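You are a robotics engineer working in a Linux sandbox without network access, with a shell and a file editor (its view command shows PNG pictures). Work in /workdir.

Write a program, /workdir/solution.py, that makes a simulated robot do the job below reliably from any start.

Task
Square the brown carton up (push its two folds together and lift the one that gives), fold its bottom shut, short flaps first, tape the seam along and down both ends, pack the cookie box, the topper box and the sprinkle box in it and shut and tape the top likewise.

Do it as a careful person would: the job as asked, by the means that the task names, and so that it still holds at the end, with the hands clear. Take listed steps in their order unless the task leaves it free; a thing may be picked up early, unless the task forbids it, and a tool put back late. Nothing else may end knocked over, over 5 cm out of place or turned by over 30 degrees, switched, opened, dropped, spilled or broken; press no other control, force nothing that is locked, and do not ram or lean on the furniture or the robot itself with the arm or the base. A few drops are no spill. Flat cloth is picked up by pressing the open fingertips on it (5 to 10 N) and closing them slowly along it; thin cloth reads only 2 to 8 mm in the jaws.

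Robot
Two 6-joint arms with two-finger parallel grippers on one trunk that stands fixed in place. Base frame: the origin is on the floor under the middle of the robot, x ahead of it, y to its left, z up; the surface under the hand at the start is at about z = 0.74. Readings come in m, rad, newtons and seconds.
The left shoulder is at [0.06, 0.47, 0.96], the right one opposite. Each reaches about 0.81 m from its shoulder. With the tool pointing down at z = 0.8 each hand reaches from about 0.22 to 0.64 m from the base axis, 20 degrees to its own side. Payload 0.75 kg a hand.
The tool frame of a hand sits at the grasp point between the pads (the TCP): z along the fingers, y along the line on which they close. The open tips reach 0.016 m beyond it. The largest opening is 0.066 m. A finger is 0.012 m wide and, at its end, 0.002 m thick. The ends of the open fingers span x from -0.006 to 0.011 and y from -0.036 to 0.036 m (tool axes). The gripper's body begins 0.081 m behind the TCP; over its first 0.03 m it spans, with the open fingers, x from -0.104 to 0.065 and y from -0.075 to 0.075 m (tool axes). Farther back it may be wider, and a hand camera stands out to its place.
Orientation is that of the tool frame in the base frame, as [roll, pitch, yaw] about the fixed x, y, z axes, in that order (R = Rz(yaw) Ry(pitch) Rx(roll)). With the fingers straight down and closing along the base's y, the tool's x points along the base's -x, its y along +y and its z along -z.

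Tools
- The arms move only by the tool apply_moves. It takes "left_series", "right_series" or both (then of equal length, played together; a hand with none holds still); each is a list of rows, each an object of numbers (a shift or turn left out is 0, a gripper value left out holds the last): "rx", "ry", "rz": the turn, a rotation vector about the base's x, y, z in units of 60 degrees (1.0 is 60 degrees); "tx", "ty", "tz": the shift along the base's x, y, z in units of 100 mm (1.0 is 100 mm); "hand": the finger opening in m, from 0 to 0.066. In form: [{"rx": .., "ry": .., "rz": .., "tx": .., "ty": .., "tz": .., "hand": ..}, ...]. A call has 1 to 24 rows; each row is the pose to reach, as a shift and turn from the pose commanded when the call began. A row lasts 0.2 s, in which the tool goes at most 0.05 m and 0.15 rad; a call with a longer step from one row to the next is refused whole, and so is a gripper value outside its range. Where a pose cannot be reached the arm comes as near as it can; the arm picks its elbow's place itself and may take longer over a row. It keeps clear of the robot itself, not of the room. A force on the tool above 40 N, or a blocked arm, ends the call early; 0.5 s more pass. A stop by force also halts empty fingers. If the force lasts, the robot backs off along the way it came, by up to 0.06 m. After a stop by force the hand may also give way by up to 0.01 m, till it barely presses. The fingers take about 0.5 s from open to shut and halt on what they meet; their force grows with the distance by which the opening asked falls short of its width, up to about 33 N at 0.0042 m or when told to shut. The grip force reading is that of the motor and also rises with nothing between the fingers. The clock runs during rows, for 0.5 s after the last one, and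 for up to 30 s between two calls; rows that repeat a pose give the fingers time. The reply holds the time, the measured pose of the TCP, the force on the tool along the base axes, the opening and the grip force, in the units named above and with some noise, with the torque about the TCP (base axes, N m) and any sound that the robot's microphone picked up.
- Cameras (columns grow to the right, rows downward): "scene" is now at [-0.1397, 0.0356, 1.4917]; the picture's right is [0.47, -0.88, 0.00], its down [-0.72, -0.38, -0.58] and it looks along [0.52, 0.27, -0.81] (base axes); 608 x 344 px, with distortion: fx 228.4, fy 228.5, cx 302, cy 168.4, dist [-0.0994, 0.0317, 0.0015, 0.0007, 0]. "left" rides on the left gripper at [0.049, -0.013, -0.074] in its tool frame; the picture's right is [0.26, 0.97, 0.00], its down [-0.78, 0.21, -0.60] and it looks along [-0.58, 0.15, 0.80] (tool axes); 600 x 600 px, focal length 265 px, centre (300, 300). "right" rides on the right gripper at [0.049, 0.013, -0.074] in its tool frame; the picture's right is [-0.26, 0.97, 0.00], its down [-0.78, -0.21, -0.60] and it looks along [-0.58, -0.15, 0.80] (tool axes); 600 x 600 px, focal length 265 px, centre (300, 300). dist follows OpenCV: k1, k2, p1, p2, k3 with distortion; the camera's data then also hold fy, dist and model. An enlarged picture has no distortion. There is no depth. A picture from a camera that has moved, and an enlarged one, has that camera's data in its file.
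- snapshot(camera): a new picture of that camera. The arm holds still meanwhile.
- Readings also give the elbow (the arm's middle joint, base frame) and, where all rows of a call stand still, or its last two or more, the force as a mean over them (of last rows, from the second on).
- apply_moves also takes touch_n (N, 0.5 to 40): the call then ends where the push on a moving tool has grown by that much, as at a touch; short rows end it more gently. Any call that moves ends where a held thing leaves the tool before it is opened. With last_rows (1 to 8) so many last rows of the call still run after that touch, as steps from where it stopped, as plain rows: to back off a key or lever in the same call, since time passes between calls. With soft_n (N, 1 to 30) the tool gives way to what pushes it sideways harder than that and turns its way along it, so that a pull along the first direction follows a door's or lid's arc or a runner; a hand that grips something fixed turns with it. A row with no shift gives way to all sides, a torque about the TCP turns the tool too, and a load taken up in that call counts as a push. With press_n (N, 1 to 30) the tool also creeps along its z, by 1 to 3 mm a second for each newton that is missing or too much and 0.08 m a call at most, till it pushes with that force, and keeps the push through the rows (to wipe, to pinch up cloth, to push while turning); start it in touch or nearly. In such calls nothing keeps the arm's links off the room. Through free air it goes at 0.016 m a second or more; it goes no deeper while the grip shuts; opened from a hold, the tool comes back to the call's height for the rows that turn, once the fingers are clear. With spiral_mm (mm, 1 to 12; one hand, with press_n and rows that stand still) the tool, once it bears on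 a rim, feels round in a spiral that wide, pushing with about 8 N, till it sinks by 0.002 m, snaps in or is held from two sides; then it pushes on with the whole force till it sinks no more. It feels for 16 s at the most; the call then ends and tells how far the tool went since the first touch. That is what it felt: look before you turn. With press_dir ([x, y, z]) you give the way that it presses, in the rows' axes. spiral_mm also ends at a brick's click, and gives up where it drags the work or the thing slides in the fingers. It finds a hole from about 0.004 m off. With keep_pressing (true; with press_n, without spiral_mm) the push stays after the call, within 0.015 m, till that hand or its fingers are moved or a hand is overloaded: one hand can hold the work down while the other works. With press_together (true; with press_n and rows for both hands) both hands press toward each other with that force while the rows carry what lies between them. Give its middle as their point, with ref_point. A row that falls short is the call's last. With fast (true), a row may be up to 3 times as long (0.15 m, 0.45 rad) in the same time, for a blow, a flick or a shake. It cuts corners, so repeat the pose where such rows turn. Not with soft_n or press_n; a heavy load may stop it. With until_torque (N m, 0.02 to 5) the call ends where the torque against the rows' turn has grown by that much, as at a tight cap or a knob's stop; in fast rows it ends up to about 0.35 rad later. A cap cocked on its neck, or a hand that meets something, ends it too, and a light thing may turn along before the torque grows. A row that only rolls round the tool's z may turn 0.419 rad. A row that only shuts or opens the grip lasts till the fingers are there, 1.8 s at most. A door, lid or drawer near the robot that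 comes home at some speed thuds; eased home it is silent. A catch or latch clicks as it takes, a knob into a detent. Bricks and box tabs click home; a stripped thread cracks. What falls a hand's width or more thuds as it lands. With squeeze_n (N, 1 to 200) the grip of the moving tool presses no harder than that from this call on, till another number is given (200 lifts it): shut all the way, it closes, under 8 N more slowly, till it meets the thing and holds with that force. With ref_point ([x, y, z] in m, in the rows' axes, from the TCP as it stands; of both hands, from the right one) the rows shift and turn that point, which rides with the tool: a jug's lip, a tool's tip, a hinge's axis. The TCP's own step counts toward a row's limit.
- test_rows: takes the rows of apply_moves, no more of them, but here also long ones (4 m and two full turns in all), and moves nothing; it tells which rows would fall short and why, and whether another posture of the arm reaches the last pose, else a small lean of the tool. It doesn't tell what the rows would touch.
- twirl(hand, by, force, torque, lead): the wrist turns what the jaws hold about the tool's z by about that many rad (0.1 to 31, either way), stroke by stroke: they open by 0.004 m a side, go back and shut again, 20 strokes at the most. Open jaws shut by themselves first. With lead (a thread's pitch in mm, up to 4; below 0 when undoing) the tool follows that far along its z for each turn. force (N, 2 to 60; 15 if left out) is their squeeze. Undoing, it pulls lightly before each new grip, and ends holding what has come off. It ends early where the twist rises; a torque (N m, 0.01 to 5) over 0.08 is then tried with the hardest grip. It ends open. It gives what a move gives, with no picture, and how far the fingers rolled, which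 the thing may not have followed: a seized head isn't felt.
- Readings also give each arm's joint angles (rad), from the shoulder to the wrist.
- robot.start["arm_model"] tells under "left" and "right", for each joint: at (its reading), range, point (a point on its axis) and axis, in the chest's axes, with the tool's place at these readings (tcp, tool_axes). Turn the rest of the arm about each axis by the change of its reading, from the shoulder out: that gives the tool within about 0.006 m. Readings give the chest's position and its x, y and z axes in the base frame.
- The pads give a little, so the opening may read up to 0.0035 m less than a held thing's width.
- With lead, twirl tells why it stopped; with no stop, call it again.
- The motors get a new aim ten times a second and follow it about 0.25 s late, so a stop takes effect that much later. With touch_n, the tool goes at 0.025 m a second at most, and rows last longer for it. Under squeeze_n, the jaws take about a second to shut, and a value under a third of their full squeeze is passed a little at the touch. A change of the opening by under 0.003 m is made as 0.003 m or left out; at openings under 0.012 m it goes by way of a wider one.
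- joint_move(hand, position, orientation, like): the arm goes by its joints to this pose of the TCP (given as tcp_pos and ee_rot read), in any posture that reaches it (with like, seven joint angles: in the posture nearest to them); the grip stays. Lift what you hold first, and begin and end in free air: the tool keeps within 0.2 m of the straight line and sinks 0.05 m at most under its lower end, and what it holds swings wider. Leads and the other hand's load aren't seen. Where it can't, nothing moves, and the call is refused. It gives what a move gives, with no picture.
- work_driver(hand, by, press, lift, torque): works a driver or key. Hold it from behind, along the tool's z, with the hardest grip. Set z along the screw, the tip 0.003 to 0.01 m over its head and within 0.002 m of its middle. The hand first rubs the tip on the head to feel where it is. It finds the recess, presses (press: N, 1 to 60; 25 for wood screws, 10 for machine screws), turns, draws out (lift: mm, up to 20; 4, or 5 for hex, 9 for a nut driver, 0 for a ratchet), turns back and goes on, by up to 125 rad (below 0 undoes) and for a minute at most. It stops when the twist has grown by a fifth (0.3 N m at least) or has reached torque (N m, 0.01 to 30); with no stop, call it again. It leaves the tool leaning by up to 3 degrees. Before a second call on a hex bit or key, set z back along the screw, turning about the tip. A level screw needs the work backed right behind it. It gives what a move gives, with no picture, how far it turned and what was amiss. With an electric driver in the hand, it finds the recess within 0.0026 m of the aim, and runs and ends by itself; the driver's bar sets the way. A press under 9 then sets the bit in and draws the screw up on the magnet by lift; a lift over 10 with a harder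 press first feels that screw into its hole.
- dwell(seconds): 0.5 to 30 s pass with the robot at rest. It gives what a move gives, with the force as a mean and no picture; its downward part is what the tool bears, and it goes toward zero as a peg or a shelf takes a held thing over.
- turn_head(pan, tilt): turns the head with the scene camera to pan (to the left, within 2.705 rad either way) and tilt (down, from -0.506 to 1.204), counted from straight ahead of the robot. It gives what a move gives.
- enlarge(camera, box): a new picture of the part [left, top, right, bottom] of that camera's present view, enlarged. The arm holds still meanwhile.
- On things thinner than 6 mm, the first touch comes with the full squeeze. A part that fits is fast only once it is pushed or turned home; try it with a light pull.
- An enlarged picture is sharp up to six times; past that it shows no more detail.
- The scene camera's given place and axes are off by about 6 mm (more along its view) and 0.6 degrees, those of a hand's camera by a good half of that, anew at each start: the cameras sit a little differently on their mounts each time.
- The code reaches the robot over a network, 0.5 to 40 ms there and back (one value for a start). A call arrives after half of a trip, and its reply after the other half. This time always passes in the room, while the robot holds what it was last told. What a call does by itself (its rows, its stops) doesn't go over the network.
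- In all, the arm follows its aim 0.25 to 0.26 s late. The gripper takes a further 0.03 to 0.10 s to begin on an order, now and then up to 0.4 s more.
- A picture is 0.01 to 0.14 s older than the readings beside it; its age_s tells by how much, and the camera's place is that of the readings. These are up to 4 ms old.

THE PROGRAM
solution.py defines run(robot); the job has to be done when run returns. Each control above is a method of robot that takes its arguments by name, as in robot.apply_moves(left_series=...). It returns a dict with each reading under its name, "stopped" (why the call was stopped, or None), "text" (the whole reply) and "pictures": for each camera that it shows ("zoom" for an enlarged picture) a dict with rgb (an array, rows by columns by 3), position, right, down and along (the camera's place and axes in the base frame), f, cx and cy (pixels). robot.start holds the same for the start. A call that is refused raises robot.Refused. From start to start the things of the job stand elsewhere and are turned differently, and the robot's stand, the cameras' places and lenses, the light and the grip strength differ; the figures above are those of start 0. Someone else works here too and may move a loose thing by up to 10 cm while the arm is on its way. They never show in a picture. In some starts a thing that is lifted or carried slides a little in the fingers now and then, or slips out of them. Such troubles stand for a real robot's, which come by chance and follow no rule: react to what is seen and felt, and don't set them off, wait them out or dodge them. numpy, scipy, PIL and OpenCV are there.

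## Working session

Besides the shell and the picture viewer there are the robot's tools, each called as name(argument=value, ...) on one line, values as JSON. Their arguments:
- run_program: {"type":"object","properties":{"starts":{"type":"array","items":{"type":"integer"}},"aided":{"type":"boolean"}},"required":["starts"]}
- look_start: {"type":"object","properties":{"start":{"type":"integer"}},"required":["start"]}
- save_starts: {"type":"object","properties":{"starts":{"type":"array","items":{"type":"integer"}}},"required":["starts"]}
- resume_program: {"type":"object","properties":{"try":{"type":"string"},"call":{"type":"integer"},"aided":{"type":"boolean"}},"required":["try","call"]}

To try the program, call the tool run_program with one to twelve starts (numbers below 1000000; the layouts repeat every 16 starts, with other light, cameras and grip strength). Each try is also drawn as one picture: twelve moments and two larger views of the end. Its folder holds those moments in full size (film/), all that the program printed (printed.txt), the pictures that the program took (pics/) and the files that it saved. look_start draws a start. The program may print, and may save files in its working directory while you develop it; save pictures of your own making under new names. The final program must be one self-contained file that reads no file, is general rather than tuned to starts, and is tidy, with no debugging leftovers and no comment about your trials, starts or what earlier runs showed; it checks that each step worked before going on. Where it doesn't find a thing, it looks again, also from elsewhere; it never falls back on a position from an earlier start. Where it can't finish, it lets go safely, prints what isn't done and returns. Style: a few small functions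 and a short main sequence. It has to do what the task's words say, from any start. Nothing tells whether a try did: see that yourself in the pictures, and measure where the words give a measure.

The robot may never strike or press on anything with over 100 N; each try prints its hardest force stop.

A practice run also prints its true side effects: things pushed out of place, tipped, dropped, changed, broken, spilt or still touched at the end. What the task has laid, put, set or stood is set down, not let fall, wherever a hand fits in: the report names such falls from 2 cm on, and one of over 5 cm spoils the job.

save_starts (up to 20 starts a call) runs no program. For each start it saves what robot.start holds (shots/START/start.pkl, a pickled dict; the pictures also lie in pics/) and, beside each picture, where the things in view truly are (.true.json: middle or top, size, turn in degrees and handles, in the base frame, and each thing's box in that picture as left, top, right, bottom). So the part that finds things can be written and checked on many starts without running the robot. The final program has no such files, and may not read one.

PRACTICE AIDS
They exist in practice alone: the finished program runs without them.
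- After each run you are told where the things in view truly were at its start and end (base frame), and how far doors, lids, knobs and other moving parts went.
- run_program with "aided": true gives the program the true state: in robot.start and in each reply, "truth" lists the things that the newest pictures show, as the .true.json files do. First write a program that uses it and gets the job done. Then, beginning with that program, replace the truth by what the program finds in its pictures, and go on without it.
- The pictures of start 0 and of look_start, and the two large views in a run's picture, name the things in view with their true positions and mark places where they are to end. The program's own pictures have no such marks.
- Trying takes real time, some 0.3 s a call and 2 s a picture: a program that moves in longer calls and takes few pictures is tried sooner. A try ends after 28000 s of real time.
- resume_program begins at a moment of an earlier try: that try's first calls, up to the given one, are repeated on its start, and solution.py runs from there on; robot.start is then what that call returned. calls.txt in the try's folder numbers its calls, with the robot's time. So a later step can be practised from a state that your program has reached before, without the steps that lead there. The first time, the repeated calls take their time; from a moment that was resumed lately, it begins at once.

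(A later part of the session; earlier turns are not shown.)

```bash
cd /workdir; cat src/d_steps.py
```

```text
# ---------------------------------------------------------------- making room

PACKING_ROOM, PICKING_REACH = vec(0.175, 0.19), 0.57      # kept free round the carton; from a shoulder to a box


def clearance(points, zones):
    """Least distance of table points from the rectangles (spot, half sizes); below 0 inside one."""
    return np.min([(np.abs((points - spot.c[:2]) @ spot.R[:2, :2]) - half).max(-1) for spot, half in zones], 0)


def gun_zones(gun):
    return [(Spot(gun.at(*middle), gun.yaw), vec(*half)) for middle, half in GUN_OUTLINE]


def obstacles(b, but):
    """Rectangles for what stands on the table and for what lies beyond its free part."""
    halves = {'flat': FLAT_HALF, 'carton': PACKING_ROOM - 0.015 if b.splay else vec(END, HALF_WIDTH),
              **{name: size[:2] / 2 + 0.008 for name, size in BOXES.items()}}
    zones = [(b.at[name], half) for name, half in halves.items() if name in b.at and name != but]
    zones += gun_zones(b.at['gun']) if but != 'gun' else []
    return zones + [(Spot(vec(b.edge - 0.99, 0, 0), 0), 1), (Spot(vec(0, 1.58, 0), 0), 1),
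                    (Spot(vec(1.64, 0.115, 0), 0), vec(1, 0.23))]


def nearer_hand(point):
    return min(SIDE, key=lambda hand: radius(hand, point))


def free_place(b, name, keep_out, reach):
    """The nearest place for a box that is out of the zones and within reach, by a clear straight way."""
    box, solid = b.at[name], obstacles(b, name)
    outline = np.array([box.at(x, y)[:2] - box.c[:2] for x in np.linspace(-0.5, 0.5, 5) * BOXES[name][0]
                        for y in vec(-0.5, 0.5) * BOXES[name][1]])
    if clearance(box.c[:2] + outline, keep_out).min() > 0 and radius(nearer_hand(box.c), box.c) < reach + 0.01:
        return box
    shifts = np.mgrid[-24:25, -24:25].reshape(2, -1).T * 0.01
    goals, ways = box.c[:2] + shifts, box.c[:2] + shifts * np.linspace(0.1, 1, 8)[:, None, None]
    squeeze = np.maximum(0, 0.012 - clearance(goals[:, None] + outline, keep_out + solid).min(-1))
    bump = np.maximum(0, -clearance(ways[:, :, None] + outline, solid).min((0, 2)))
    stretch = np.maximum(0, np.linalg.norm(goals - SHOULDER[nearer_hand(box.c)][:2], axis=1) - reach)
    by_gun = np.maximum(0, 0.045 - clearance(goals[:, None] + outline, gun_zones(b.gun_home)).min(-1))
    cost = np.linalg.norm(shifts, axis=1) + 12 * (squeeze + bump + stretch) + 3 * by_gun
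    return Spot(vec(*goals[np.argmin(cost)], box.c[2]), box.yaw)


def reaching(hand, point, least=0):
    """Tool axes that lean towards the shoulder as far as it takes to reach the point."""
    lean = np.degrees(np.arcsin(np.clip((radius(hand, point) - 0.545) / 0.216, sin(least), sin(48 if point[2] < TABLE + 0.045 else 65))))
    return outward(hand, point) @ rot(Y, -lean)


def drag(b, tracks, press):
    """Press a fingertip of each hand named on the first point of its track and draw it through the others."""
    def finger(hand, point, up, push):
        R = reaching(hand, point, 20 * (len(tracks) - 1))
        return tip(point + (up + 0.009 * np.hypot(*R[:2, 2])) * Z, R, 0, push)

    def ways(part, up=0.0, force=0.0):
        return {hand: [finger(hand, point, up, force * (0.4 * unit(track[-1] - track[0]) * (len(track[part]) > 1) - Z))
                       for point in track[part]] for hand, track in tracks.items()}

    first, last = slice(0, 1), slice(-1, None)
    b.move({hand: ways(first, 0.1)[hand] + ways(first, 0.02)[hand] for hand in tracks})
    b.move(ways(first, 0, press), speed=0.06, touching=True)
    note(b, 'pressed')
    b.move(ways(slice(None), 0, press), speed=0.08, touching=True)
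    note(b, 'drawn')
    b.move({hand: ways(last)[hand] + ways(last, 0.1)[hand] for hand in tracks})
    b.park(*tracks)


def make_room(b, names, keep_out, reach):
    """Slide boxes out of the zones, and to within reach. The finger goes deeper on one that did not follow it."""
    depth = dict.fromkeys(names, 0.001)
    for _ in range(8):
        goals = {name: free_place(b, name, keep_out, reach) for name in names}
        names_left = [name for name in names if not goals[name].near(b.at[name], 0.015, 360)]
        if not names_left:
            return
        name = names_left[0]
        start, way = b.at[name], goals[name].c - b.at[name].c
        top = start.c + Z * (BOXES[name][2] / 2 - depth[name]) - 0.003 * unit(way)
        drag(b, {nearer_hand(top): np.linspace(top, top + way, 4)}, 5)
        b.at[name] = goals[name]
        look_at_table(b, *names)
        if b.at[name].near(start, np.linalg.norm(way) / 2, 360):
            depth[name] = min(0.009, depth[name] + 0.004)


def work_place(b):
    """Where the bottom is taped: both hands reach it there, and it is clear of the gun."""
    return Spot(vec(max(0.37, b.edge + 0.095), max(0.01, b.gun_home.c[1] + 0.235), ON_FLAPS), -27)


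def packing_place(b):
    return Spot(vec(max(0.355, b.edge + 0.085), max(0.02, b.gun_home.c[1] + 0.235), ON_BOTTOM), -18)


def squaring_place(b):
    """Where the flat carton is opened: its folds face the hands, with room for the right one beside the gun."""
    return Spot(vec(0.41, max(-0.125, b.gun_home.c[1] + 0.125) + FLAT_HALF[1], TABLE), 0)


def flat_contacts(start, goal):
    """A point on the flat carton for each hand: well apart, and as near to the shoulders as can be."""
    points = [(x, y, FLAT_TOP) for x in (-0.085, -0.025, 0.025, 0.085) for y in np.linspace(-0.14, 0.14, 7)]

    def cost(pair):
        ends = [[spot.at(*point) for point in pair] for spot in (start, goal)]
        crowding = sum(max(0, 0.17 - left[1] + right[1]) for left, right in ends)
        return 5 * crowding + sum(max(0.45, *[radius(hand, end[k]) for end in ends]) ** 4
                                  for k, hand in enumerate(SIDE)) - 0.1 * np.hypot(*np.subtract(*pair)[:2])

    return dict(zip(SIDE, min(((left, right) for left in points for right in points), key=cost)))


def lay_out(b):
    """Slide the flat carton to where it is opened, and the boxes out of its way."""
    goal = squaring_place(b)
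    keep_out = [(b.at['flat'].toward(goal, share), FLAT_HALF - 0.01) for share in (0.25, 0.5, 0.75)]
    keep_out += [(goal, FLAT_HALF), (Spot(goal.at(-0.02, 0.04), 0), vec(0.055, 0.31)), (work_place(b), PACKING_ROOM),
                 (packing_place(b), PACKING_ROOM)]
    make_room(b, BOXES, keep_out, PICKING_REACH)
    for _ in range(9):
        flat = b.at['flat']
        if flat.near(goal, 0.014, 3.5):
            return
        stage = flat.toward(goal, min(1, 35 / (abs(wrap(goal.yaw - flat.yaw)) + 1e-6)))
        drag(b, {hand: [flat.toward(stage, share).at(*point) for share in np.linspace(0, 1, 4)]
                 for hand, point in flat_contacts(flat, stage).items()}, 8)
        b.at['flat'] = stage
        look_at_table(b, 'flat', *BOXES)
    raise Trouble('the flat carton does not come to lie before the hands')


# ---------------------------------------------------------------- squaring the carton up

# The left and the right fingertip above the table as they push the folds; a carton that stays flat is met otherwise next time.
TIP_HEIGHTS = np.array([(2.1, 7.4), (1.3, 8.2), (2.9, 7.4), (1.0, 6.6), (2.1, 8.8)]) / 1000


def square_up(b):
    """Push the two folds together, lift the right one, and bend it on beyond square so that it stays."""
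    flat, out, up = b.at['flat'], {hand: 0.02 for hand in SIDE}, {hand: 0.0 for hand in SIDE}

    def fold(hand, angle=0, inward=0.0, down=0.0, above=0.0):
        """The hand's way with the carton opened by an angle. From 65 degrees on the right one cups its corner."""
        if hand == 'left':
            lean, gap, shift = np.interp(angle, (35, 65), (45, 52)), 0, vec(0, 0, np.interp(angle, (35, 65), (0, 0.012)))
        else:
            lean, gap = np.interp(angle, (30, 65, 115, 135), (10, 45, 45, 52)), np.interp(angle, (65, 85), (0, 0.036))
            shift = vec(0, 0.15 * (1 - cos(angle)), max(0, 0.15 * sin(angle) - 0.004))
            shift += gap * vec(0, sin(lean) * np.tan(np.radians(90.1 - angle)) + cos(lean) / 2, -sin(lean) / 2)
        point = vec(-0.02, SIDE[hand] * (FLAT_HALF[1] + out[hand]), up[hand] + above) + shift
        return tip(flat.at(*point), leaning(flat, SIDE[hand] * Y, lean), gap, flat.R @ vec(0, -SIDE[hand] * inward, -down))

    def settle(values, axis, share=1.0):
        for hand in SIDE:
            values[hand] -= share * b.arm[hand].lag() @ (flat.R @ axis(hand))

    def play(steps, speed):
        b.both(lambda hand: [fold(hand, *step) for step in steps], speed=speed, touching=True)

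    b.both(lambda hand: [fold(hand, above=0.1), fold(hand, above=0.02)])
    play([(0, 0, 0, -0.007)], 0.06)
    b.both(lambda hand: [moved(b.arm[hand].want, -(b.arm[hand].lag()[2] + 0.001) * Z)], touching=True)
    for hand, height in zip(SIDE, TIP_HEIGHTS[b.tries % len(TIP_HEIGHTS)]):
        up[hand], out[hand] = b.arm[hand].fingertip()[2] - TABLE + height, 0.012
    play([(0, 0, 0, 0.003), (0,)], 0.06)
    settle(up, lambda hand: Z, -0.7)
    out.update(left=0.0, right=0.0)
    play([(0,), (0, 8), (0, 18)], 0.06)
    settle(out, lambda hand: SIDE[hand] * Y)
    note(b, 'edge', 'up %.1f %.1f out %.1f %.1f' % (up['left'] * 1000, up['right'] * 1000, out['left'] * 1000, out['right'] * 1000))
    play([(0, 18), (7, 18), (14, 12), (25, 8), (35, 8)], 0.045)
    spread = (b.arm['right'].lag() - b.arm['left'].lag()) @ flat.R[:, 1]
    note(b, 'opened 35', 'spread %.1f' % (spread * 1000))
    if not -0.014 < spread < 0.013:
        play([(20, 10), (7, 10), (0, 6)] if spread > 0 else [], 0.06)
        b.both(lambda hand: [moved(b.arm[hand].want, vec(0, 0.02 * SIDE[hand], up)) for up in (0.005, 0.16)])
        raise Trouble('the carton did not open')
    play([(45, 5), (55, 4), (65, 4)], 0.07)
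    note(b, 'opened 65')
    play([(72, 3), (79, 3), (86, 3, 2), (95, 3, 3)], 0.06)
    b.go('right', fold('right', 95, 2, 9), touching=True)
    note(b, 'opened 95')
    up['right'] -= b.arm['right'].lag()[2]
    b.go('left', moved(b.arm['left'].want, vec(0, 0.05, 0.02)), moved(b.arm['left'].want, vec(0, 0.11, 0.17)))
    note(b, 'alone')
    b.go('right', *[fold('right', angle, 1.5, down) for angle, down in ((95, 9), (105, 7), (115, 5), (125, 4), (135, 4))],
         speed=0.08, hold=20, touching=True)
    note(b, 'overbent')
    b.go('right', *[fold('right', angle) for angle in range(125, 74, -10)], speed=0.1, touching=True)
    b.go('right', moved(b.arm['right'].want, vec(0, -0.06, 0.05)))
    b.park()


def open_carton(b):
    if 'flat' in b.at:
        look_at_table(b, 'flat', *BOXES)
        lay_out(b)
        square_up(b)
        flat = b.at.pop('flat')
        b.at['carton'] = Spot(flat.at(0, FLAT_HALF[1] - HALF_LENGTH, HALF_WIDTH), flat.yaw - 90)
    if abs(find_carton(b, 'tube').skew) > 15:
        raise Trouble('the carton does not stay square')


def tip_up(b, lying, pinches, swing, goal):
    """Pinch upright flaps of the carton, which lies with them towards the robot, and turn it till they point up.

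    The swing's stops are (share of the way to the goal, height of the carton's middle, angle).
    """
    def holding(spot, pitch=0, gap=None):
        R = spot.R @ rot(Y, pitch)
        return {hand: Way(spot.c + R @ point, R @ rot(Y, -57) @ DOWN, gap) for hand, point in pinches.items()}

    def play(*stops, **how):
        b.move({hand: [stop[hand] for stop in stops] for hand in pinches}, **how)

    def swing_on():
        stops = [holding(Spot(vec(*lying.toward(goal, share).c[:2], up), lying.toward(goal, share).yaw), pitch)
                 for share, up, pitch in swing]
        nearest = np.argmax([np.trace(stop['right'].R.T @ b.arm['right'].want.R) for stop in stops])
        play(*stops[nearest:], speed=0.15, touching=True)
        note(b, 'swung')
        b.put_down = None
        play(holding(goal, 90), speed=0.05, touching=True)
        play(holding(goal, 90, 0.04), hold=1, touching=True)
        b.move({hand: [within_reach(hand, Way(way.p + vec(-0.01, 0, 0.06), rot(Y, -20) @ way.R))]
                for hand, way in holding(goal, 90).items()})

    b.move({hand: [Way(way.p + vec(-0.03, 0, 0.15), rot(Y, 20) @ way.R, OPEN), moved(way, lying.R @ vec(-0.06, 0, 0.05)),
                   moved(way, lying.R @ vec(-0.045, 0, 0.02))] for hand, way in holding(lying, gap=OPEN).items()})
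    play(holding(lying), speed=0.08)
    play(holding(lying, gap=0), hold=2, touching=True)
    note(b, 'pinched')
    if not all(0.001 < b.arm[hand].gap() < 0.008 for hand in pinches):
        raise Trouble('the flaps are not between the fingers')
    b.put_down = swing_on, *pinches
    swing_on()
    b.park(*pinches)


def tucking_place(b):
    return Spot(vec(max(0.34, b.edge + 0.07), 0, ON_FLAPS), -90)


def stand_on_flaps(b, carton):
    """Take the lying carton by its short bottom flaps and stand it on its top flaps."""
    swing = ((0.15, ON_SIDE + 0.06, 8), (0.7, ON_FLAPS + 0.05, 45), (1, ON_FLAPS + 0.03, 80), (1, ON_FLAPS + 0.012, 90))
    tip_up(b, Spot(carton.c, carton.yaw + 90), {hand: vec(-0.105, side * HALF_LENGTH, 0.022) for hand, side in SIDE.items()},
           swing, Spot(tucking_place(b).c, 0))
    b.at['carton'] = tucking_place(b)


def turn_carton(b, step, before, after):
    """Bring the carton from one way of standing to another, unless it is seen to be there already."""
    sight = find_carton(b, before, after)
    if sight.state == before:
        step(b, sight.spot)
        if find_carton(b, before, after).state != after:
            raise Trouble('the carton did not turn over')


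# ---------------------------------------------------------------- flaps

def on_flap(carton, out, angle, rho, off=0.004, along=0.0):
    """A point rho from the hinge of the upper flap on the wall that faces `out`, and `off` from its outer face.

    The flap's angle is 0 when it stands up and 90 when it is shut; `along` runs beside the hinge, as y for a
    short flap and as x for a long one.
    """
    short = abs(out[0]) > 0.5
    hinge = out * HALF_LENGTH + SHORT_HINGE * Z + along * Y if short else out * HALF_WIDTH + LONG_HINGE * Z + along * X
    return carton.at(*hinge + rho * (cos(angle) * Z - sin(angle) * out) + off * (cos(angle) * out + sin(angle) * Z))


def leaning(carton, out, degrees):
    """Tool axes that close along the carton's y, with the wrist leaning towards `out`."""
    return carton.R @ rot(np.cross(Z, out), degrees) @ DOWN


def crease_push(carton, out, angle, rho, splayed=False):
    """The force that it takes to fold a flap on, in or out, at this angle; a fresh crease resists most at 25 degrees."""
    moment = np.sign(angle) * np.interp(abs(angle), (0, 10, 20, 35, 75), (0, 0.27, 0.43, 0.43, 0.28))
    if splayed:
        moment = np.interp(angle, (-40, 10), (0, 0.28))
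    return carton.R @ (-cos(angle) * out - sin(angle) * Z) * moment / rho * (0.68 if abs(out[0]) > 0.5 else 1)


def tuck_bottom_flaps(b):
    """Bend both short flaps far into the carton, which stands crosswise, so that they spring back to level."""
    carton = bring(b, tucking_place(b), 0.03, 12, 'open').spot

    def finger(hand, angle, rho, lean, off=0.004, effort=0.0):
        out = -SIDE[hand] * X
        return tip(on_flap(carton, out, angle, rho, off), leaning(carton, out, lean) @ rot(Z, -90), 0,
                   effort * crease_push(carton, out, angle, rho))

    b.both(lambda hand: [finger(hand, 0, 0.11, 22, 0.04), finger(hand, 0, 0.055, 22, 0.025)])
    bend = [(angle, 0.055, 22) for angle in (0, 10, 20, 35, 50, 70)] + [(90, 0.048, 15), (110, 0.042, 10), (135, 0.037, 5)]
    b.both(lambda hand: [finger(hand, *step, effort=1) for step in bend] + [finger(hand, 160, 0.034, 2, effort=1.6)],
           speed=0.07, touching=True)
    b.call('dwell', seconds=8)
    note(b, 'tucked')
    b.expect_near(0.02, 'a short flap does not go down')
    b.both(lambda hand: [finger(hand, 130, 0.035, 5), finger(hand, 90, 0.045, 10, 0.02), finger(hand, 90, 0.03, 15, 0.11)],
           touching=True)
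    b.park()


def pinching(carton, hand, angle=0, along=0.0, push=0 * Z):
    """The way of a hand whose fingers lie on both faces of its long flap."""
    out = SIDE[hand] * Y
    return Way(on_flap(carton, out, angle, 0.058, 0, along), leaning(carton, out, -angle), None, wrench(push, 0 * Z))


def pinch(b, hand, way):
    b.go(hand, within_reach(hand, moved(way, 0.02 * Z - 0.05 * way.R[:, 2], 0.045)), moved(way, -0.035 * way.R[:, 2]), way)
    b.grip(hand, 0)
    if not 0.001 < b.arm[hand].gap() < 0.008:
        raise Trouble('the long flap is not between the fingers')


def unpinch(b, hand):
    b.grip(hand, 0.04)
    b.go(hand, moved(b.arm[hand].want, -0.055 * b.arm[hand].want.R[:, 2]))


def bring(b, goal, distance, degrees, *states):
    """Draw the standing carton by its right long flap till it is near the goal, and tell how it stands."""
    for _ in range(4):
        sight = find_carton(b, *states)
        if sight.spot.near(goal, distance, degrees):
            return sight
        angle = sight.flaps[1] if abs(sight.flaps[1]) > 12 and 'upright' in states else 0
        ways = [pinching(sight.spot.toward(goal, share), 'right', angle) for share in np.linspace(0, 1, 5)]
        pinch(b, 'right', ways[0])
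        b.go('right', *[moved(way, 0.001 * Z) for way in ways[1:]], speed=0.12, touching=True)
        b.at['carton'] = goal
        unpinch(b, 'right')
        b.park('right')
    raise Trouble('the carton does not follow the hand')


HOLD_AT, LONG_RHO, HOLD_PUSH = -0.072, 0.048, 13      # the left hand on the long flaps: x, from the hinge, force


def on_long_flap(carton, hand, along, angle=90, rho=LONG_RHO, off=0.004, push=0 * Z):
    """The way of a hand with its fingertip on its long flap. Low down, the right one is twisted to keep its wrist bent."""
    out, twist = SIDE[hand] * Y, np.interp(angle, (0, 50), (20, 0)) * (hand == 'right' and carton.c[2] < ON_FLAPS)
    return tip(on_flap(carton, out, angle, rho, off, along), rot(Z, twist) @ leaning(carton, out, max(35, 35 - angle / 3)), 0, push)


def fold_long_flap(b, carton, hand, along, start=0):
    """Fold the hand's long flap shut from the angle at which it stands; the other hand braces the carton."""
    def folding(angle):
        rho = np.interp(angle, (35, 80), (LONG_RHO if start else 0.061, LONG_RHO))
        effort = np.interp(angle, (35, 65), (1.2 + 0.25 * b.tries, 1))
        return on_long_flap(carton, hand, along, angle, rho, push=effort * crease_push(carton, SIDE[hand] * Y, angle, rho, start < 0))

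    b.go(hand, *[on_long_flap(carton, hand, along, angle, 0.125, 0.03) for angle in (start / 2, start)],
         on_long_flap(carton, hand, along, start, LONG_RHO if start else 0.061, 0.025))
    b.braced(hand, *map(folding, (*range(start, 0, 15), 0, 10, 20, 35, 50, 65, 80)),
             on_long_flap(carton, hand, along, push=-11 * Z), speed=0.07)
    note(b, hand + ' shut')
    b.expect_near(0.018, 'a long flap does not go down', hand)


def hold_shut(b, carton):
    """The left hand presses both long flaps down, its fingers astride the seam."""
    pressing = tip(carton.at(HOLD_AT, 0, LID + 0.0015), carton.R @ rot(Y, -20) @ DOWN, 0.06, -HOLD_PUSH * Z)
    if not b.holding:
        b.go('left', *[within_reach('left', moved(pressing, carton.R @ vec(0, y, z), OPEN)) for y, z in ((0.15, 0.1), (0, 0.065))])
    b.go('left', pressing, speed=0.06, touching=True)
    b.holding = True


def release(b, carton):
    if b.holding:
        b.holding = False
        b.go('left', moved(b.arm['left'].want, 0.02 * Z), moved(b.arm['left'].want, carton.R @ vec(-0.05, 0.17, 0.07), 0.04))


def take_over(b, carton):
    """The left hand spreads its fingers from its flap over both, which frees the right hand."""
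    along = (b.arm['right'].want.p - carton.c) @ carton.R[:, 0]
    b.go('right', *[on_long_flap(carton, 'right', x, 84, push=-3 * Z) for x in (along, 0.03)],
         on_long_flap(carton, 'right', 0.03, push=-8 * Z), speed=0.08, touching=True)
    note(b, 'slid')
    point = on_flap(carton, Y, 90, LONG_RHO, 0.003, HOLD_AT)
    ways = []
    for share in (0.25, 0.5, 0.75, 1):
        R, gap = carton.R @ rot(Y, -20 * share) @ rot(X, -35 * (1 - share)) @ DOWN, 0.06 * share
        ways.append(tip(point - R[:, 1] * gap / 2, R, gap, -5 * Z))
    b.go('left', *ways, speed=0.05, touching=True)
    b.holding, b.splay, b.rips, b.bare = True, 0, 0, list(TAPING)
    hold_shut(b, carton)
    b.go('right', moved(b.arm['right'].want, carton.R @ vec(0, -0.04, 0.08)))
    b.park('right')
    note(b, 'held')


def shut_bottom(b):
    """Fold both long flaps over the short ones and hold them down."""
    carton = bring(b, work_place(b), 0.018 + 0.015 * b.tries, 5 + 4 * b.tries, 'tucked').spot
    pinch(b, 'right', pinching(carton, 'right', 0, -0.04))
    fold_long_flap(b, carton, 'left', HOLD_AT)
    unpinch(b, 'right')
    fold_long_flap(b, carton, 'right', HOLD_AT + 0.02)
    take_over(b, carton)
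```

```bash
cd /workdir; cat src/e_tape.py
```

```text
# ---------------------------------------------------------------- taping

def holding_gun(point, yaw, pitch, roll=90, push=0 * Z, weight=GUN_WEIGHT):
    """The way of the right hand that puts the gun's roller on a point."""
    G = rot(Z, yaw) @ rot(Y, pitch) @ rot(X, roll)
    reach = G @ (ROLLER - GUN_GRIP.p)
    load = wrench(push, reach) + wrench(weight * Z, G @ (GUN_MIDDLE - GUN_GRIP.p))
    return Way(point - reach, G @ GUN_GRIP.R, None, load)


def high_enough(way):
    """Whether the gripper stays off the table and the robot's base, and the shoulder within its range."""
    x, _, z = way.p + way.R @ vec(-0.104, 0, -0.1)
    return (z > np.interp(x, (0.115, 0.13, 0.142, 0.15), (0.94, 0.915, 0.885, TABLE + 0.12))
            and inverse('right', way.p, way.R)[1][1] < 1.18)


def roller_at(way):
    return way.p + way.R @ GUN_GRIP.R.T @ (ROLLER - GUN_GRIP.p)


def rearing(gun):
    """Ways that stand the lying gun up on its nose, so that its weight does not twist it in the fingers."""
    ways = []
    for pitch, roll, share in ((0, 7, 0), (12, 15, 0.15), (24, 35, 0.5), (32, 65, 1)):
        yaw = gun.yaw + share * wrap(-15 - gun.yaw)
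        axle = rot(Z, yaw) @ rot(Y, pitch) @ rot(X, roll) @ Z
        rise = ROLLER_RADIUS * np.hypot(*axle[:2]) - 0.002 - GUN_HEIGHT
        ways.append(holding_gun(gun.at(*ROLLER + rise * Z) + GUN_HEIGHT * axle, yaw, pitch, roll, weight=1.5 * (pitch > 0)))
    return ways


def hanging(carton, lean):
    """The gun in the air beside the carton, on its way there and back."""
    return holding_gun(vec(*carton.at(0.13, -0.17)[:2], carton.c[2] + 0.11), carton.yaw, 90 - lean)


def push_gun_over(b, gun):
    """Tip the gun from its edge to the left, where it lands on its proper side, or to the right if there is no room."""
    side = 1 if clearance(gun.at(ROLL[0], 0.11)[:2], obstacles(b, 'gun')) > 0.01 else -1
    points = [gun.at(ROLL[0], side * y, z) for y, z in ((-0.05, 0.16), (-0.05, 0.06), (0.04, 0.06), (0.03, 0.18))]
    b.go('right', *[tip(point, reaching('right', point), 0) for point in points], speed=0.1)


def lay_gun_home(b, gun):
    """Lift the gun by the end of its handle, held so loosely that it hangs; turn it, and lay it down in its place."""
    def laying(ahead, height, lean):
        return Way(b.gun_home.at(*HANDLE_END + vec(ahead, 0, height)), b.gun_home.R @ rot(Y, -lean) @ DOWN)

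    end = handle_end(gun)
    twist = np.clip(wrap(gun.yaw + 180 * gun.lie - heading(end - SHOULDER['right'])), -170, 170)
    grasp = Way(end, reaching('right', end) @ rot(Z, -twist))
    above = within_reach('right', Way(end + 0.3 * Z, outward('right', end)))
    b.go('right', above, moved(grasp, 0.1 * Z, 0.055))
    b.go('right', grasp, speed=0.08)
    b.grip('right', 0, 12)
    note(b, 'end gripped')
    if b.arm['right'].gap() > 0.015:
        b.go('right', above._replace(R=above.R @ rot(Z, -twist)), above, laying(0.2, 0.3, 30), speed=0.12)
        note(b, 'hung')
    if b.arm['right'].gap() > 0.015:
        b.go('right', *[laying(0.2 - 0.278 * sin(a), 0.278 * cos(a) + 0.025 * sin(a) - GUN_HEIGHT, 30 - a / 2) for a in (0, 15, 30, 46)],
             laying(0, 0, 0), speed=0.08, touching=True)
        note(b, 'laid')
        b.at['gun'] = b.gun_home
    b.grip('right', 0.05)
    b.lift(0.12, 'right')


def handle_end(gun):
    return gun.at(*HANDLE_END * (1, 1 - 2 * gun.lie, 1))


def tidy_gun(b):
    """See that the gun lies on its side in its place; bring it there if it has fallen or was moved."""
    for _ in range(6):
        gun = find(b, 'gun')
        hub = gun.at(ROLL[0], 0, 0.025)
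        if gun.lie == ON_ITS_SIDE and gun.near(b.gun_home, 0.045, 20):
            return gun
        if gun.lie == ON_ITS_EDGE:
            push_gun_over(b, gun)
        elif radius('right', handle_end(gun)) < np.clip(radius('right', hub), 0.58, 0.7):
            lay_gun_home(b, gun)
        else:
            drag(b, {'right': np.linspace(hub, hub + 0.14 * unit((b.gun_home.c - hub) * (1, 1, 0)), 4)}, 5)
        b.park('right')
    raise Trouble('the gun does not come to lie in its place')


def fetch_gun(b, carton):
    for _ in range(4):
        ways = rearing(tidy_gun(b))
        b.grip('right', 0.05)
        b.jump('right', moved(ways[0], 0.12 * Z), wrist_up=True)
        b.go('right', moved(ways[0], 0.06 * Z))
        if close_look(b, 'right', 'gun'):
            b.go('right', ways[0], speed=0.08)
            b.go('right', ways[0]._replace(gap=0), hold=3, touching=True)
            note(b, 'gun gripped')
            if 0.017 < b.arm['right'].gap() < 0.031:
                b.put_down = lambda: (b.lift(0.1, 'right'), return_gun(b, carton)), 'right'
                b.go('right', *ways[1:], speed=0.12, touching=True)
                note(b, 'reared')
                b.go('right', ways[-1]._replace(p=ways[-1].p + 0.08 * Z), hanging(carton, 10))
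                return
            b.grip('right', 0.05)
        b.lift(0.08, 'right')
        b.park('right')
    raise Trouble('the handle of the gun does not come between the fingers')


def return_gun(b, carton):
    ways = rearing(b.gun_home)[::-1]
    b.go('right', hanging(carton, 30), *[ways[0]._replace(p=ways[0].p + up * Z) for up in (0.1, 0.03)])
    b.put_down = None
    b.go('right', *ways, speed=0.08, touching=True)
    b.grip('right', 0.05)
    b.lift(0.12, 'right')
    b.park('right')


class Roller:
    """Steers the gun's roller in the plane of the seam, by stops (x, z, lean of the gun)."""

    def __init__(self, b):
        self.b, self.stop, self.askew = b, None, 0
        self.shift, self.aside = np.zeros(3), 0         # the aim less the true place; how far it leads sideways
        self.go((OUTSIDE - 0.02, ABOVE + 0.05, 0), speed=0.15)

    def go(self, *stops, push=0 * Z, speed=0.1):
        ways, carton = [], self.b.at['carton']
        for stop in np.array(stops, float):
            last = stop if self.stop is None else self.stop
            for x, z, lean in np.linspace(last, stop, 2 + int(abs(stop[2] - last[2]) / 12))[1:]:
                point = carton.at(*vec(x, self.aside, z) + self.shift)
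                steeper = [holding_gun(point, carton.yaw + self.askew, 90 - less, push=carton.R @ push)
                           for less in np.arange(lean, min(lean, 62) - 1, -1)]
                ways.append(next(filter(high_enough, steeper), steeper[-1]))
            self.stop = stop
        self.b.braced('right', *ways, share=0.55, speed=speed)

    def lag(self):
        arm = self.b.arm['right']
        return (roller_at(arm.want) - roller_at(arm.pose())) @ self.b.at['carton'].R

    def settle(self, push, least=-1.0):
        """Move the aim to where the roller is along the push, so that only the push bears on it. Tells how far."""
        ahead = max(least, -self.lag() @ unit(push))
        self.shift += ahead * unit(push)
        return ahead

    def feel(self, push, gap):
        """Creep along the push till the carton answers it, which should be after the gap. The arm is slow to start."""
        self.shift -= gap * unit(push)
        self.stop[:2] += gap * unit(push)[::2]
        for step in range(16):
            self.shift += 0.003 * unit(push)
            self.go(self.stop, push=push, speed=0.05)
            if self.settle(push, -1 if step > 1 else 0) < -0.0005:
                return
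        raise Trouble('the roller does not meet the carton')

    def sight(self):
        """Learn by sight where the roller truly is, at the height of its stop. Tells its turn off the seam."""
        now, (x, z, _) = self.b.arm['right'].pose(), self.stop
        found, G = find_roller(self.b, self.b.at['carton'].at(x, self.aside, z), now.R @ GUN_GRIP.R.T)
        note(self.b, 'sighted', self)
        self.shift[:2], self.aside = ((roller_at(now) - found) @ self.b.at['carton'].R)[:2], 0
        return np.degrees(G[:, 2] @ self.b.at['carton'].R[:, 0])

    def touch_top(self, x, y, lean):
        """Learn where the roller truly is: its height by touching the flaps, the rest by sight."""
        self.aside = y
        self.go((x, ABOVE + 0.02, lean))
        self.feel(-2.5 * Z, 0.02)
        self.sight()
        self.go((x, ABOVE + 0.015, lean))

    def bear(self, stop, push):
        """Go to a stop under a push, and tell how far the roller sank along it. Count the tape that was heard coming off."""
        self.go(stop, push=push, speed=0.04)
        self.b.rips += 'rip' in self.b.heard
        note(self.b, 'bear', self)
        self.aside = np.clip(self.lag()[1], -0.008, 0.008)
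        return self.settle(push)

    def press(self, stop, push):
        """Bear on the carton with the push, till the roller sinks no farther."""
        if not any(self.bear(stop, push) < 0.005 for _ in range(4)):
            raise Trouble('the roller finds nothing to bear on')

    def roll(self, *stops, push):
        if any(abs(self.bear(stop, push)) > 0.02 or np.linalg.norm(self.lag()) > 0.025 for stop in stops):
            raise Trouble('the roller does not run along the carton')


OUTSIDE, ABOVE, LEG = END + ROLLER_RADIUS, LID + ROLLER_RADIUS, 0.002      # the roller's x at a wall, its z on top and lowest
FAR_LEAN, NEAR_LEAN, FAR_PUSH, TOP_PUSH, NEAR_PUSH = -52, 86, -7.5 * X, -8 * Z, 6.5 * X


def tape_far_end(roller):
    """Roll up the far wall and on over its edge."""
    rips = roller.b.rips
    roller.touch_top(0.085, -0.045, -35)
    roller.go((OUTSIDE + 0.02, ABOVE + 0.015, -40), (OUTSIDE + 0.02, LEG, FAR_LEAN))
    roller.feel(-3 * X, 0.02)
    roller.press((OUTSIDE, LEG, FAR_LEAN), FAR_PUSH)
    roller.roll((OUTSIDE, 0.03, FAR_LEAN), push=FAR_PUSH)
    roller.go((OUTSIDE - 0.006, ABOVE + 0.04, FAR_LEAN + 3), push=FAR_PUSH, speed=0.03)
    note(roller.b, 'far top', roller)
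    roller.go((END - 0.012, ABOVE + 0.045, FAR_LEAN + 10))
    roller.b.rips = rips        # only tape on the seam holds the flaps


def tape_along(roller):
    """Roll along the seam towards the robot; the left hand lets go once enough tape was heard coming off."""
    b = roller.b
    for _ in range(3):
        roller.touch_top(0.085, 0, 0)
        roller.press((0.085, ABOVE, 0), TOP_PUSH)
        roller.go((END + 0.006, ABOVE, 0), push=TOP_PUSH, speed=0.03)
        note(b, 'far edge', roller)
        roller.go((END + 0.006, ABOVE + 0.015, 0), (0.09, ABOVE + 0.015, 0), (0.09, ABOVE + 0.003, 0))
        roller.press((0.09, ABOVE, 0), TOP_PUSH)
        roller.roll(*[(x, ABOVE, 0) for x in (0.06, 0.03, -0.003)], push=TOP_PUSH)
        if b.rips >= 3:
            break
        roller.go((0, ABOVE + 0.02, 0))
    else:
        raise Trouble('the tape does not stick')
    release(b, b.at['carton'])
    roller.roll(*[(x, ABOVE, 8) for x in (-0.03, -0.06, -0.09)], push=TOP_PUSH)
    roller.go((-0.09, ABOVE, 8), (-END - 0.012, ABOVE, 8), push=1.35 * TOP_PUSH, speed=0.03)
    note(b, 'near top', roller)
    roller.go((-END - 0.012, ABOVE + 0.02, 8), (-END, ABOVE + 0.02, 40))


def steady(carton, up=0.0, push=0 * Z):
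    """The left fingertips on the far half of the taped flaps, clear of the gun at the near wall."""
    point = carton.at(0.03, 0.025, LID + up)
    return tip(point, rot(Z, heading(point - SHOULDER['left']) - 25) @ rot(Y, -55) @ DOWN, 0, push)


def tape_near_end(roller):
    """Press the tape on just below the near edge, and roll it down the wall."""
    b, carton = roller.b, roller.b.at['carton']
    middle, high = vec(-OUTSIDE, 0.03, NEAR_LEAN), vec(-OUTSIDE, 0.043, NEAR_LEAN)
    release(b, carton)
    roller.askew, roller.shift[2] = 4, 0        # the push twists the gun to the right in the fingers
    roller.go((-0.09, ABOVE + 0.018, NEAR_LEAN))
    roller.askew += np.clip(4 - roller.sight(), -5, 3)
    roller.shift[1] += 0.006
    roller.go((-OUTSIDE - 0.014, ABOVE + 0.018, NEAR_LEAN), middle - 0.014 * X)
    b.go('left', steady(carton, 0.06), steady(carton, 0.015))
    b.go('left', steady(carton, 0, -13 * Z), speed=0.06, touching=True)
    roller.feel(3 * X, 0.014)
    roller.press(middle, NEAR_PUSH)
    roller.go(middle - 0.008 * X, high - 0.008 * X, high - 0.003 * X)
    roller.go(high, push=NEAR_PUSH, speed=0.04)
    note(b, 'near edge', roller)
    roller.go(high - 0.01 * X, middle - 0.01 * X, middle - 0.003 * X)
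    roller.press(middle, NEAR_PUSH)
    roller.roll((-OUTSIDE, LEG + 0.002, NEAR_LEAN), push=NEAR_PUSH)
    cut_tape(roller)


def cut_tape(roller):
    """Tip the blade towards the near wall, and push it on till the tape is heard to part."""
    roller.go((-OUTSIDE - 0.012, LEG + 0.003, 70), (-OUTSIDE - 0.025, LEG + 0.008, 32))
    for x in np.arange(-OUTSIDE - 0.012, -OUTSIDE + 0.025, 0.006):
        roller.go((x, LEG + 0.008, 32), push=3 * X, speed=0.05)
        note(roller.b, 'cut', roller)
        if 'snap' in roller.b.heard or roller.lag()[0] > 0.012:
            break
    roller.go((-OUTSIDE - 0.035, LEG + 0.008, 32), (-OUTSIDE - 0.035, ABOVE + 0.05, 32))


TAPING = {'far end': tape_far_end, 'seam': tape_along, 'near end': tape_near_end}


def bare_parts(b, state):
    """Look at the seam and at both ends, and name the parts that lack tape."""
    carton = find_carton(b, state).spot
    above = scene_view(b, carton.c + 0.03 * Z, 0.13)
    b.go('right', within_reach('right', Way(carton.at(0.19, -0.105, LID + 0.04), rot(Z, carton.yaw + 125) @ DOWN, OPEN)))
    behind = hand_view(b, 'right')
    b.park('right')
    legs, seam = np.linspace(0.016, 0.037, 4)[:, None] * Z, np.linspace(-0.103, 0.103, 24)[:, None] * X
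    lanes = ((behind, legs + END * X), (above, seam + LID * Z), (above, legs - END * X))
    return [part for part, (view, lane) in zip(TAPING, lanes) if not shows_tape(view, carton, lane)]


def tape_parts(b, carton):
    if b.bare != ['near end']:
        hold_shut(b, carton)
    fetch_gun(b, carton)
    roller = Roller(b)
    while b.bare:
        TAPING[b.bare[0]](roller)
        del b.bare[0]
    return_gun(b, carton)


def seal(b, state):
    """Tape the seam and both ends, look whether the tape is on, and go over what is still bare."""
    for _ in range(4):
        if b.bare:
            tape_parts(b, find_carton(b, state).spot)
        release(b, b.at['carton'])
        b.lift(0.08, 'left')
        b.park('left')
        b.bare = bare_parts(b, state)
        if not b.bare:
            return
    print('Not done: the tape does not look whole on the', ' and the '.join(b.bare))
```

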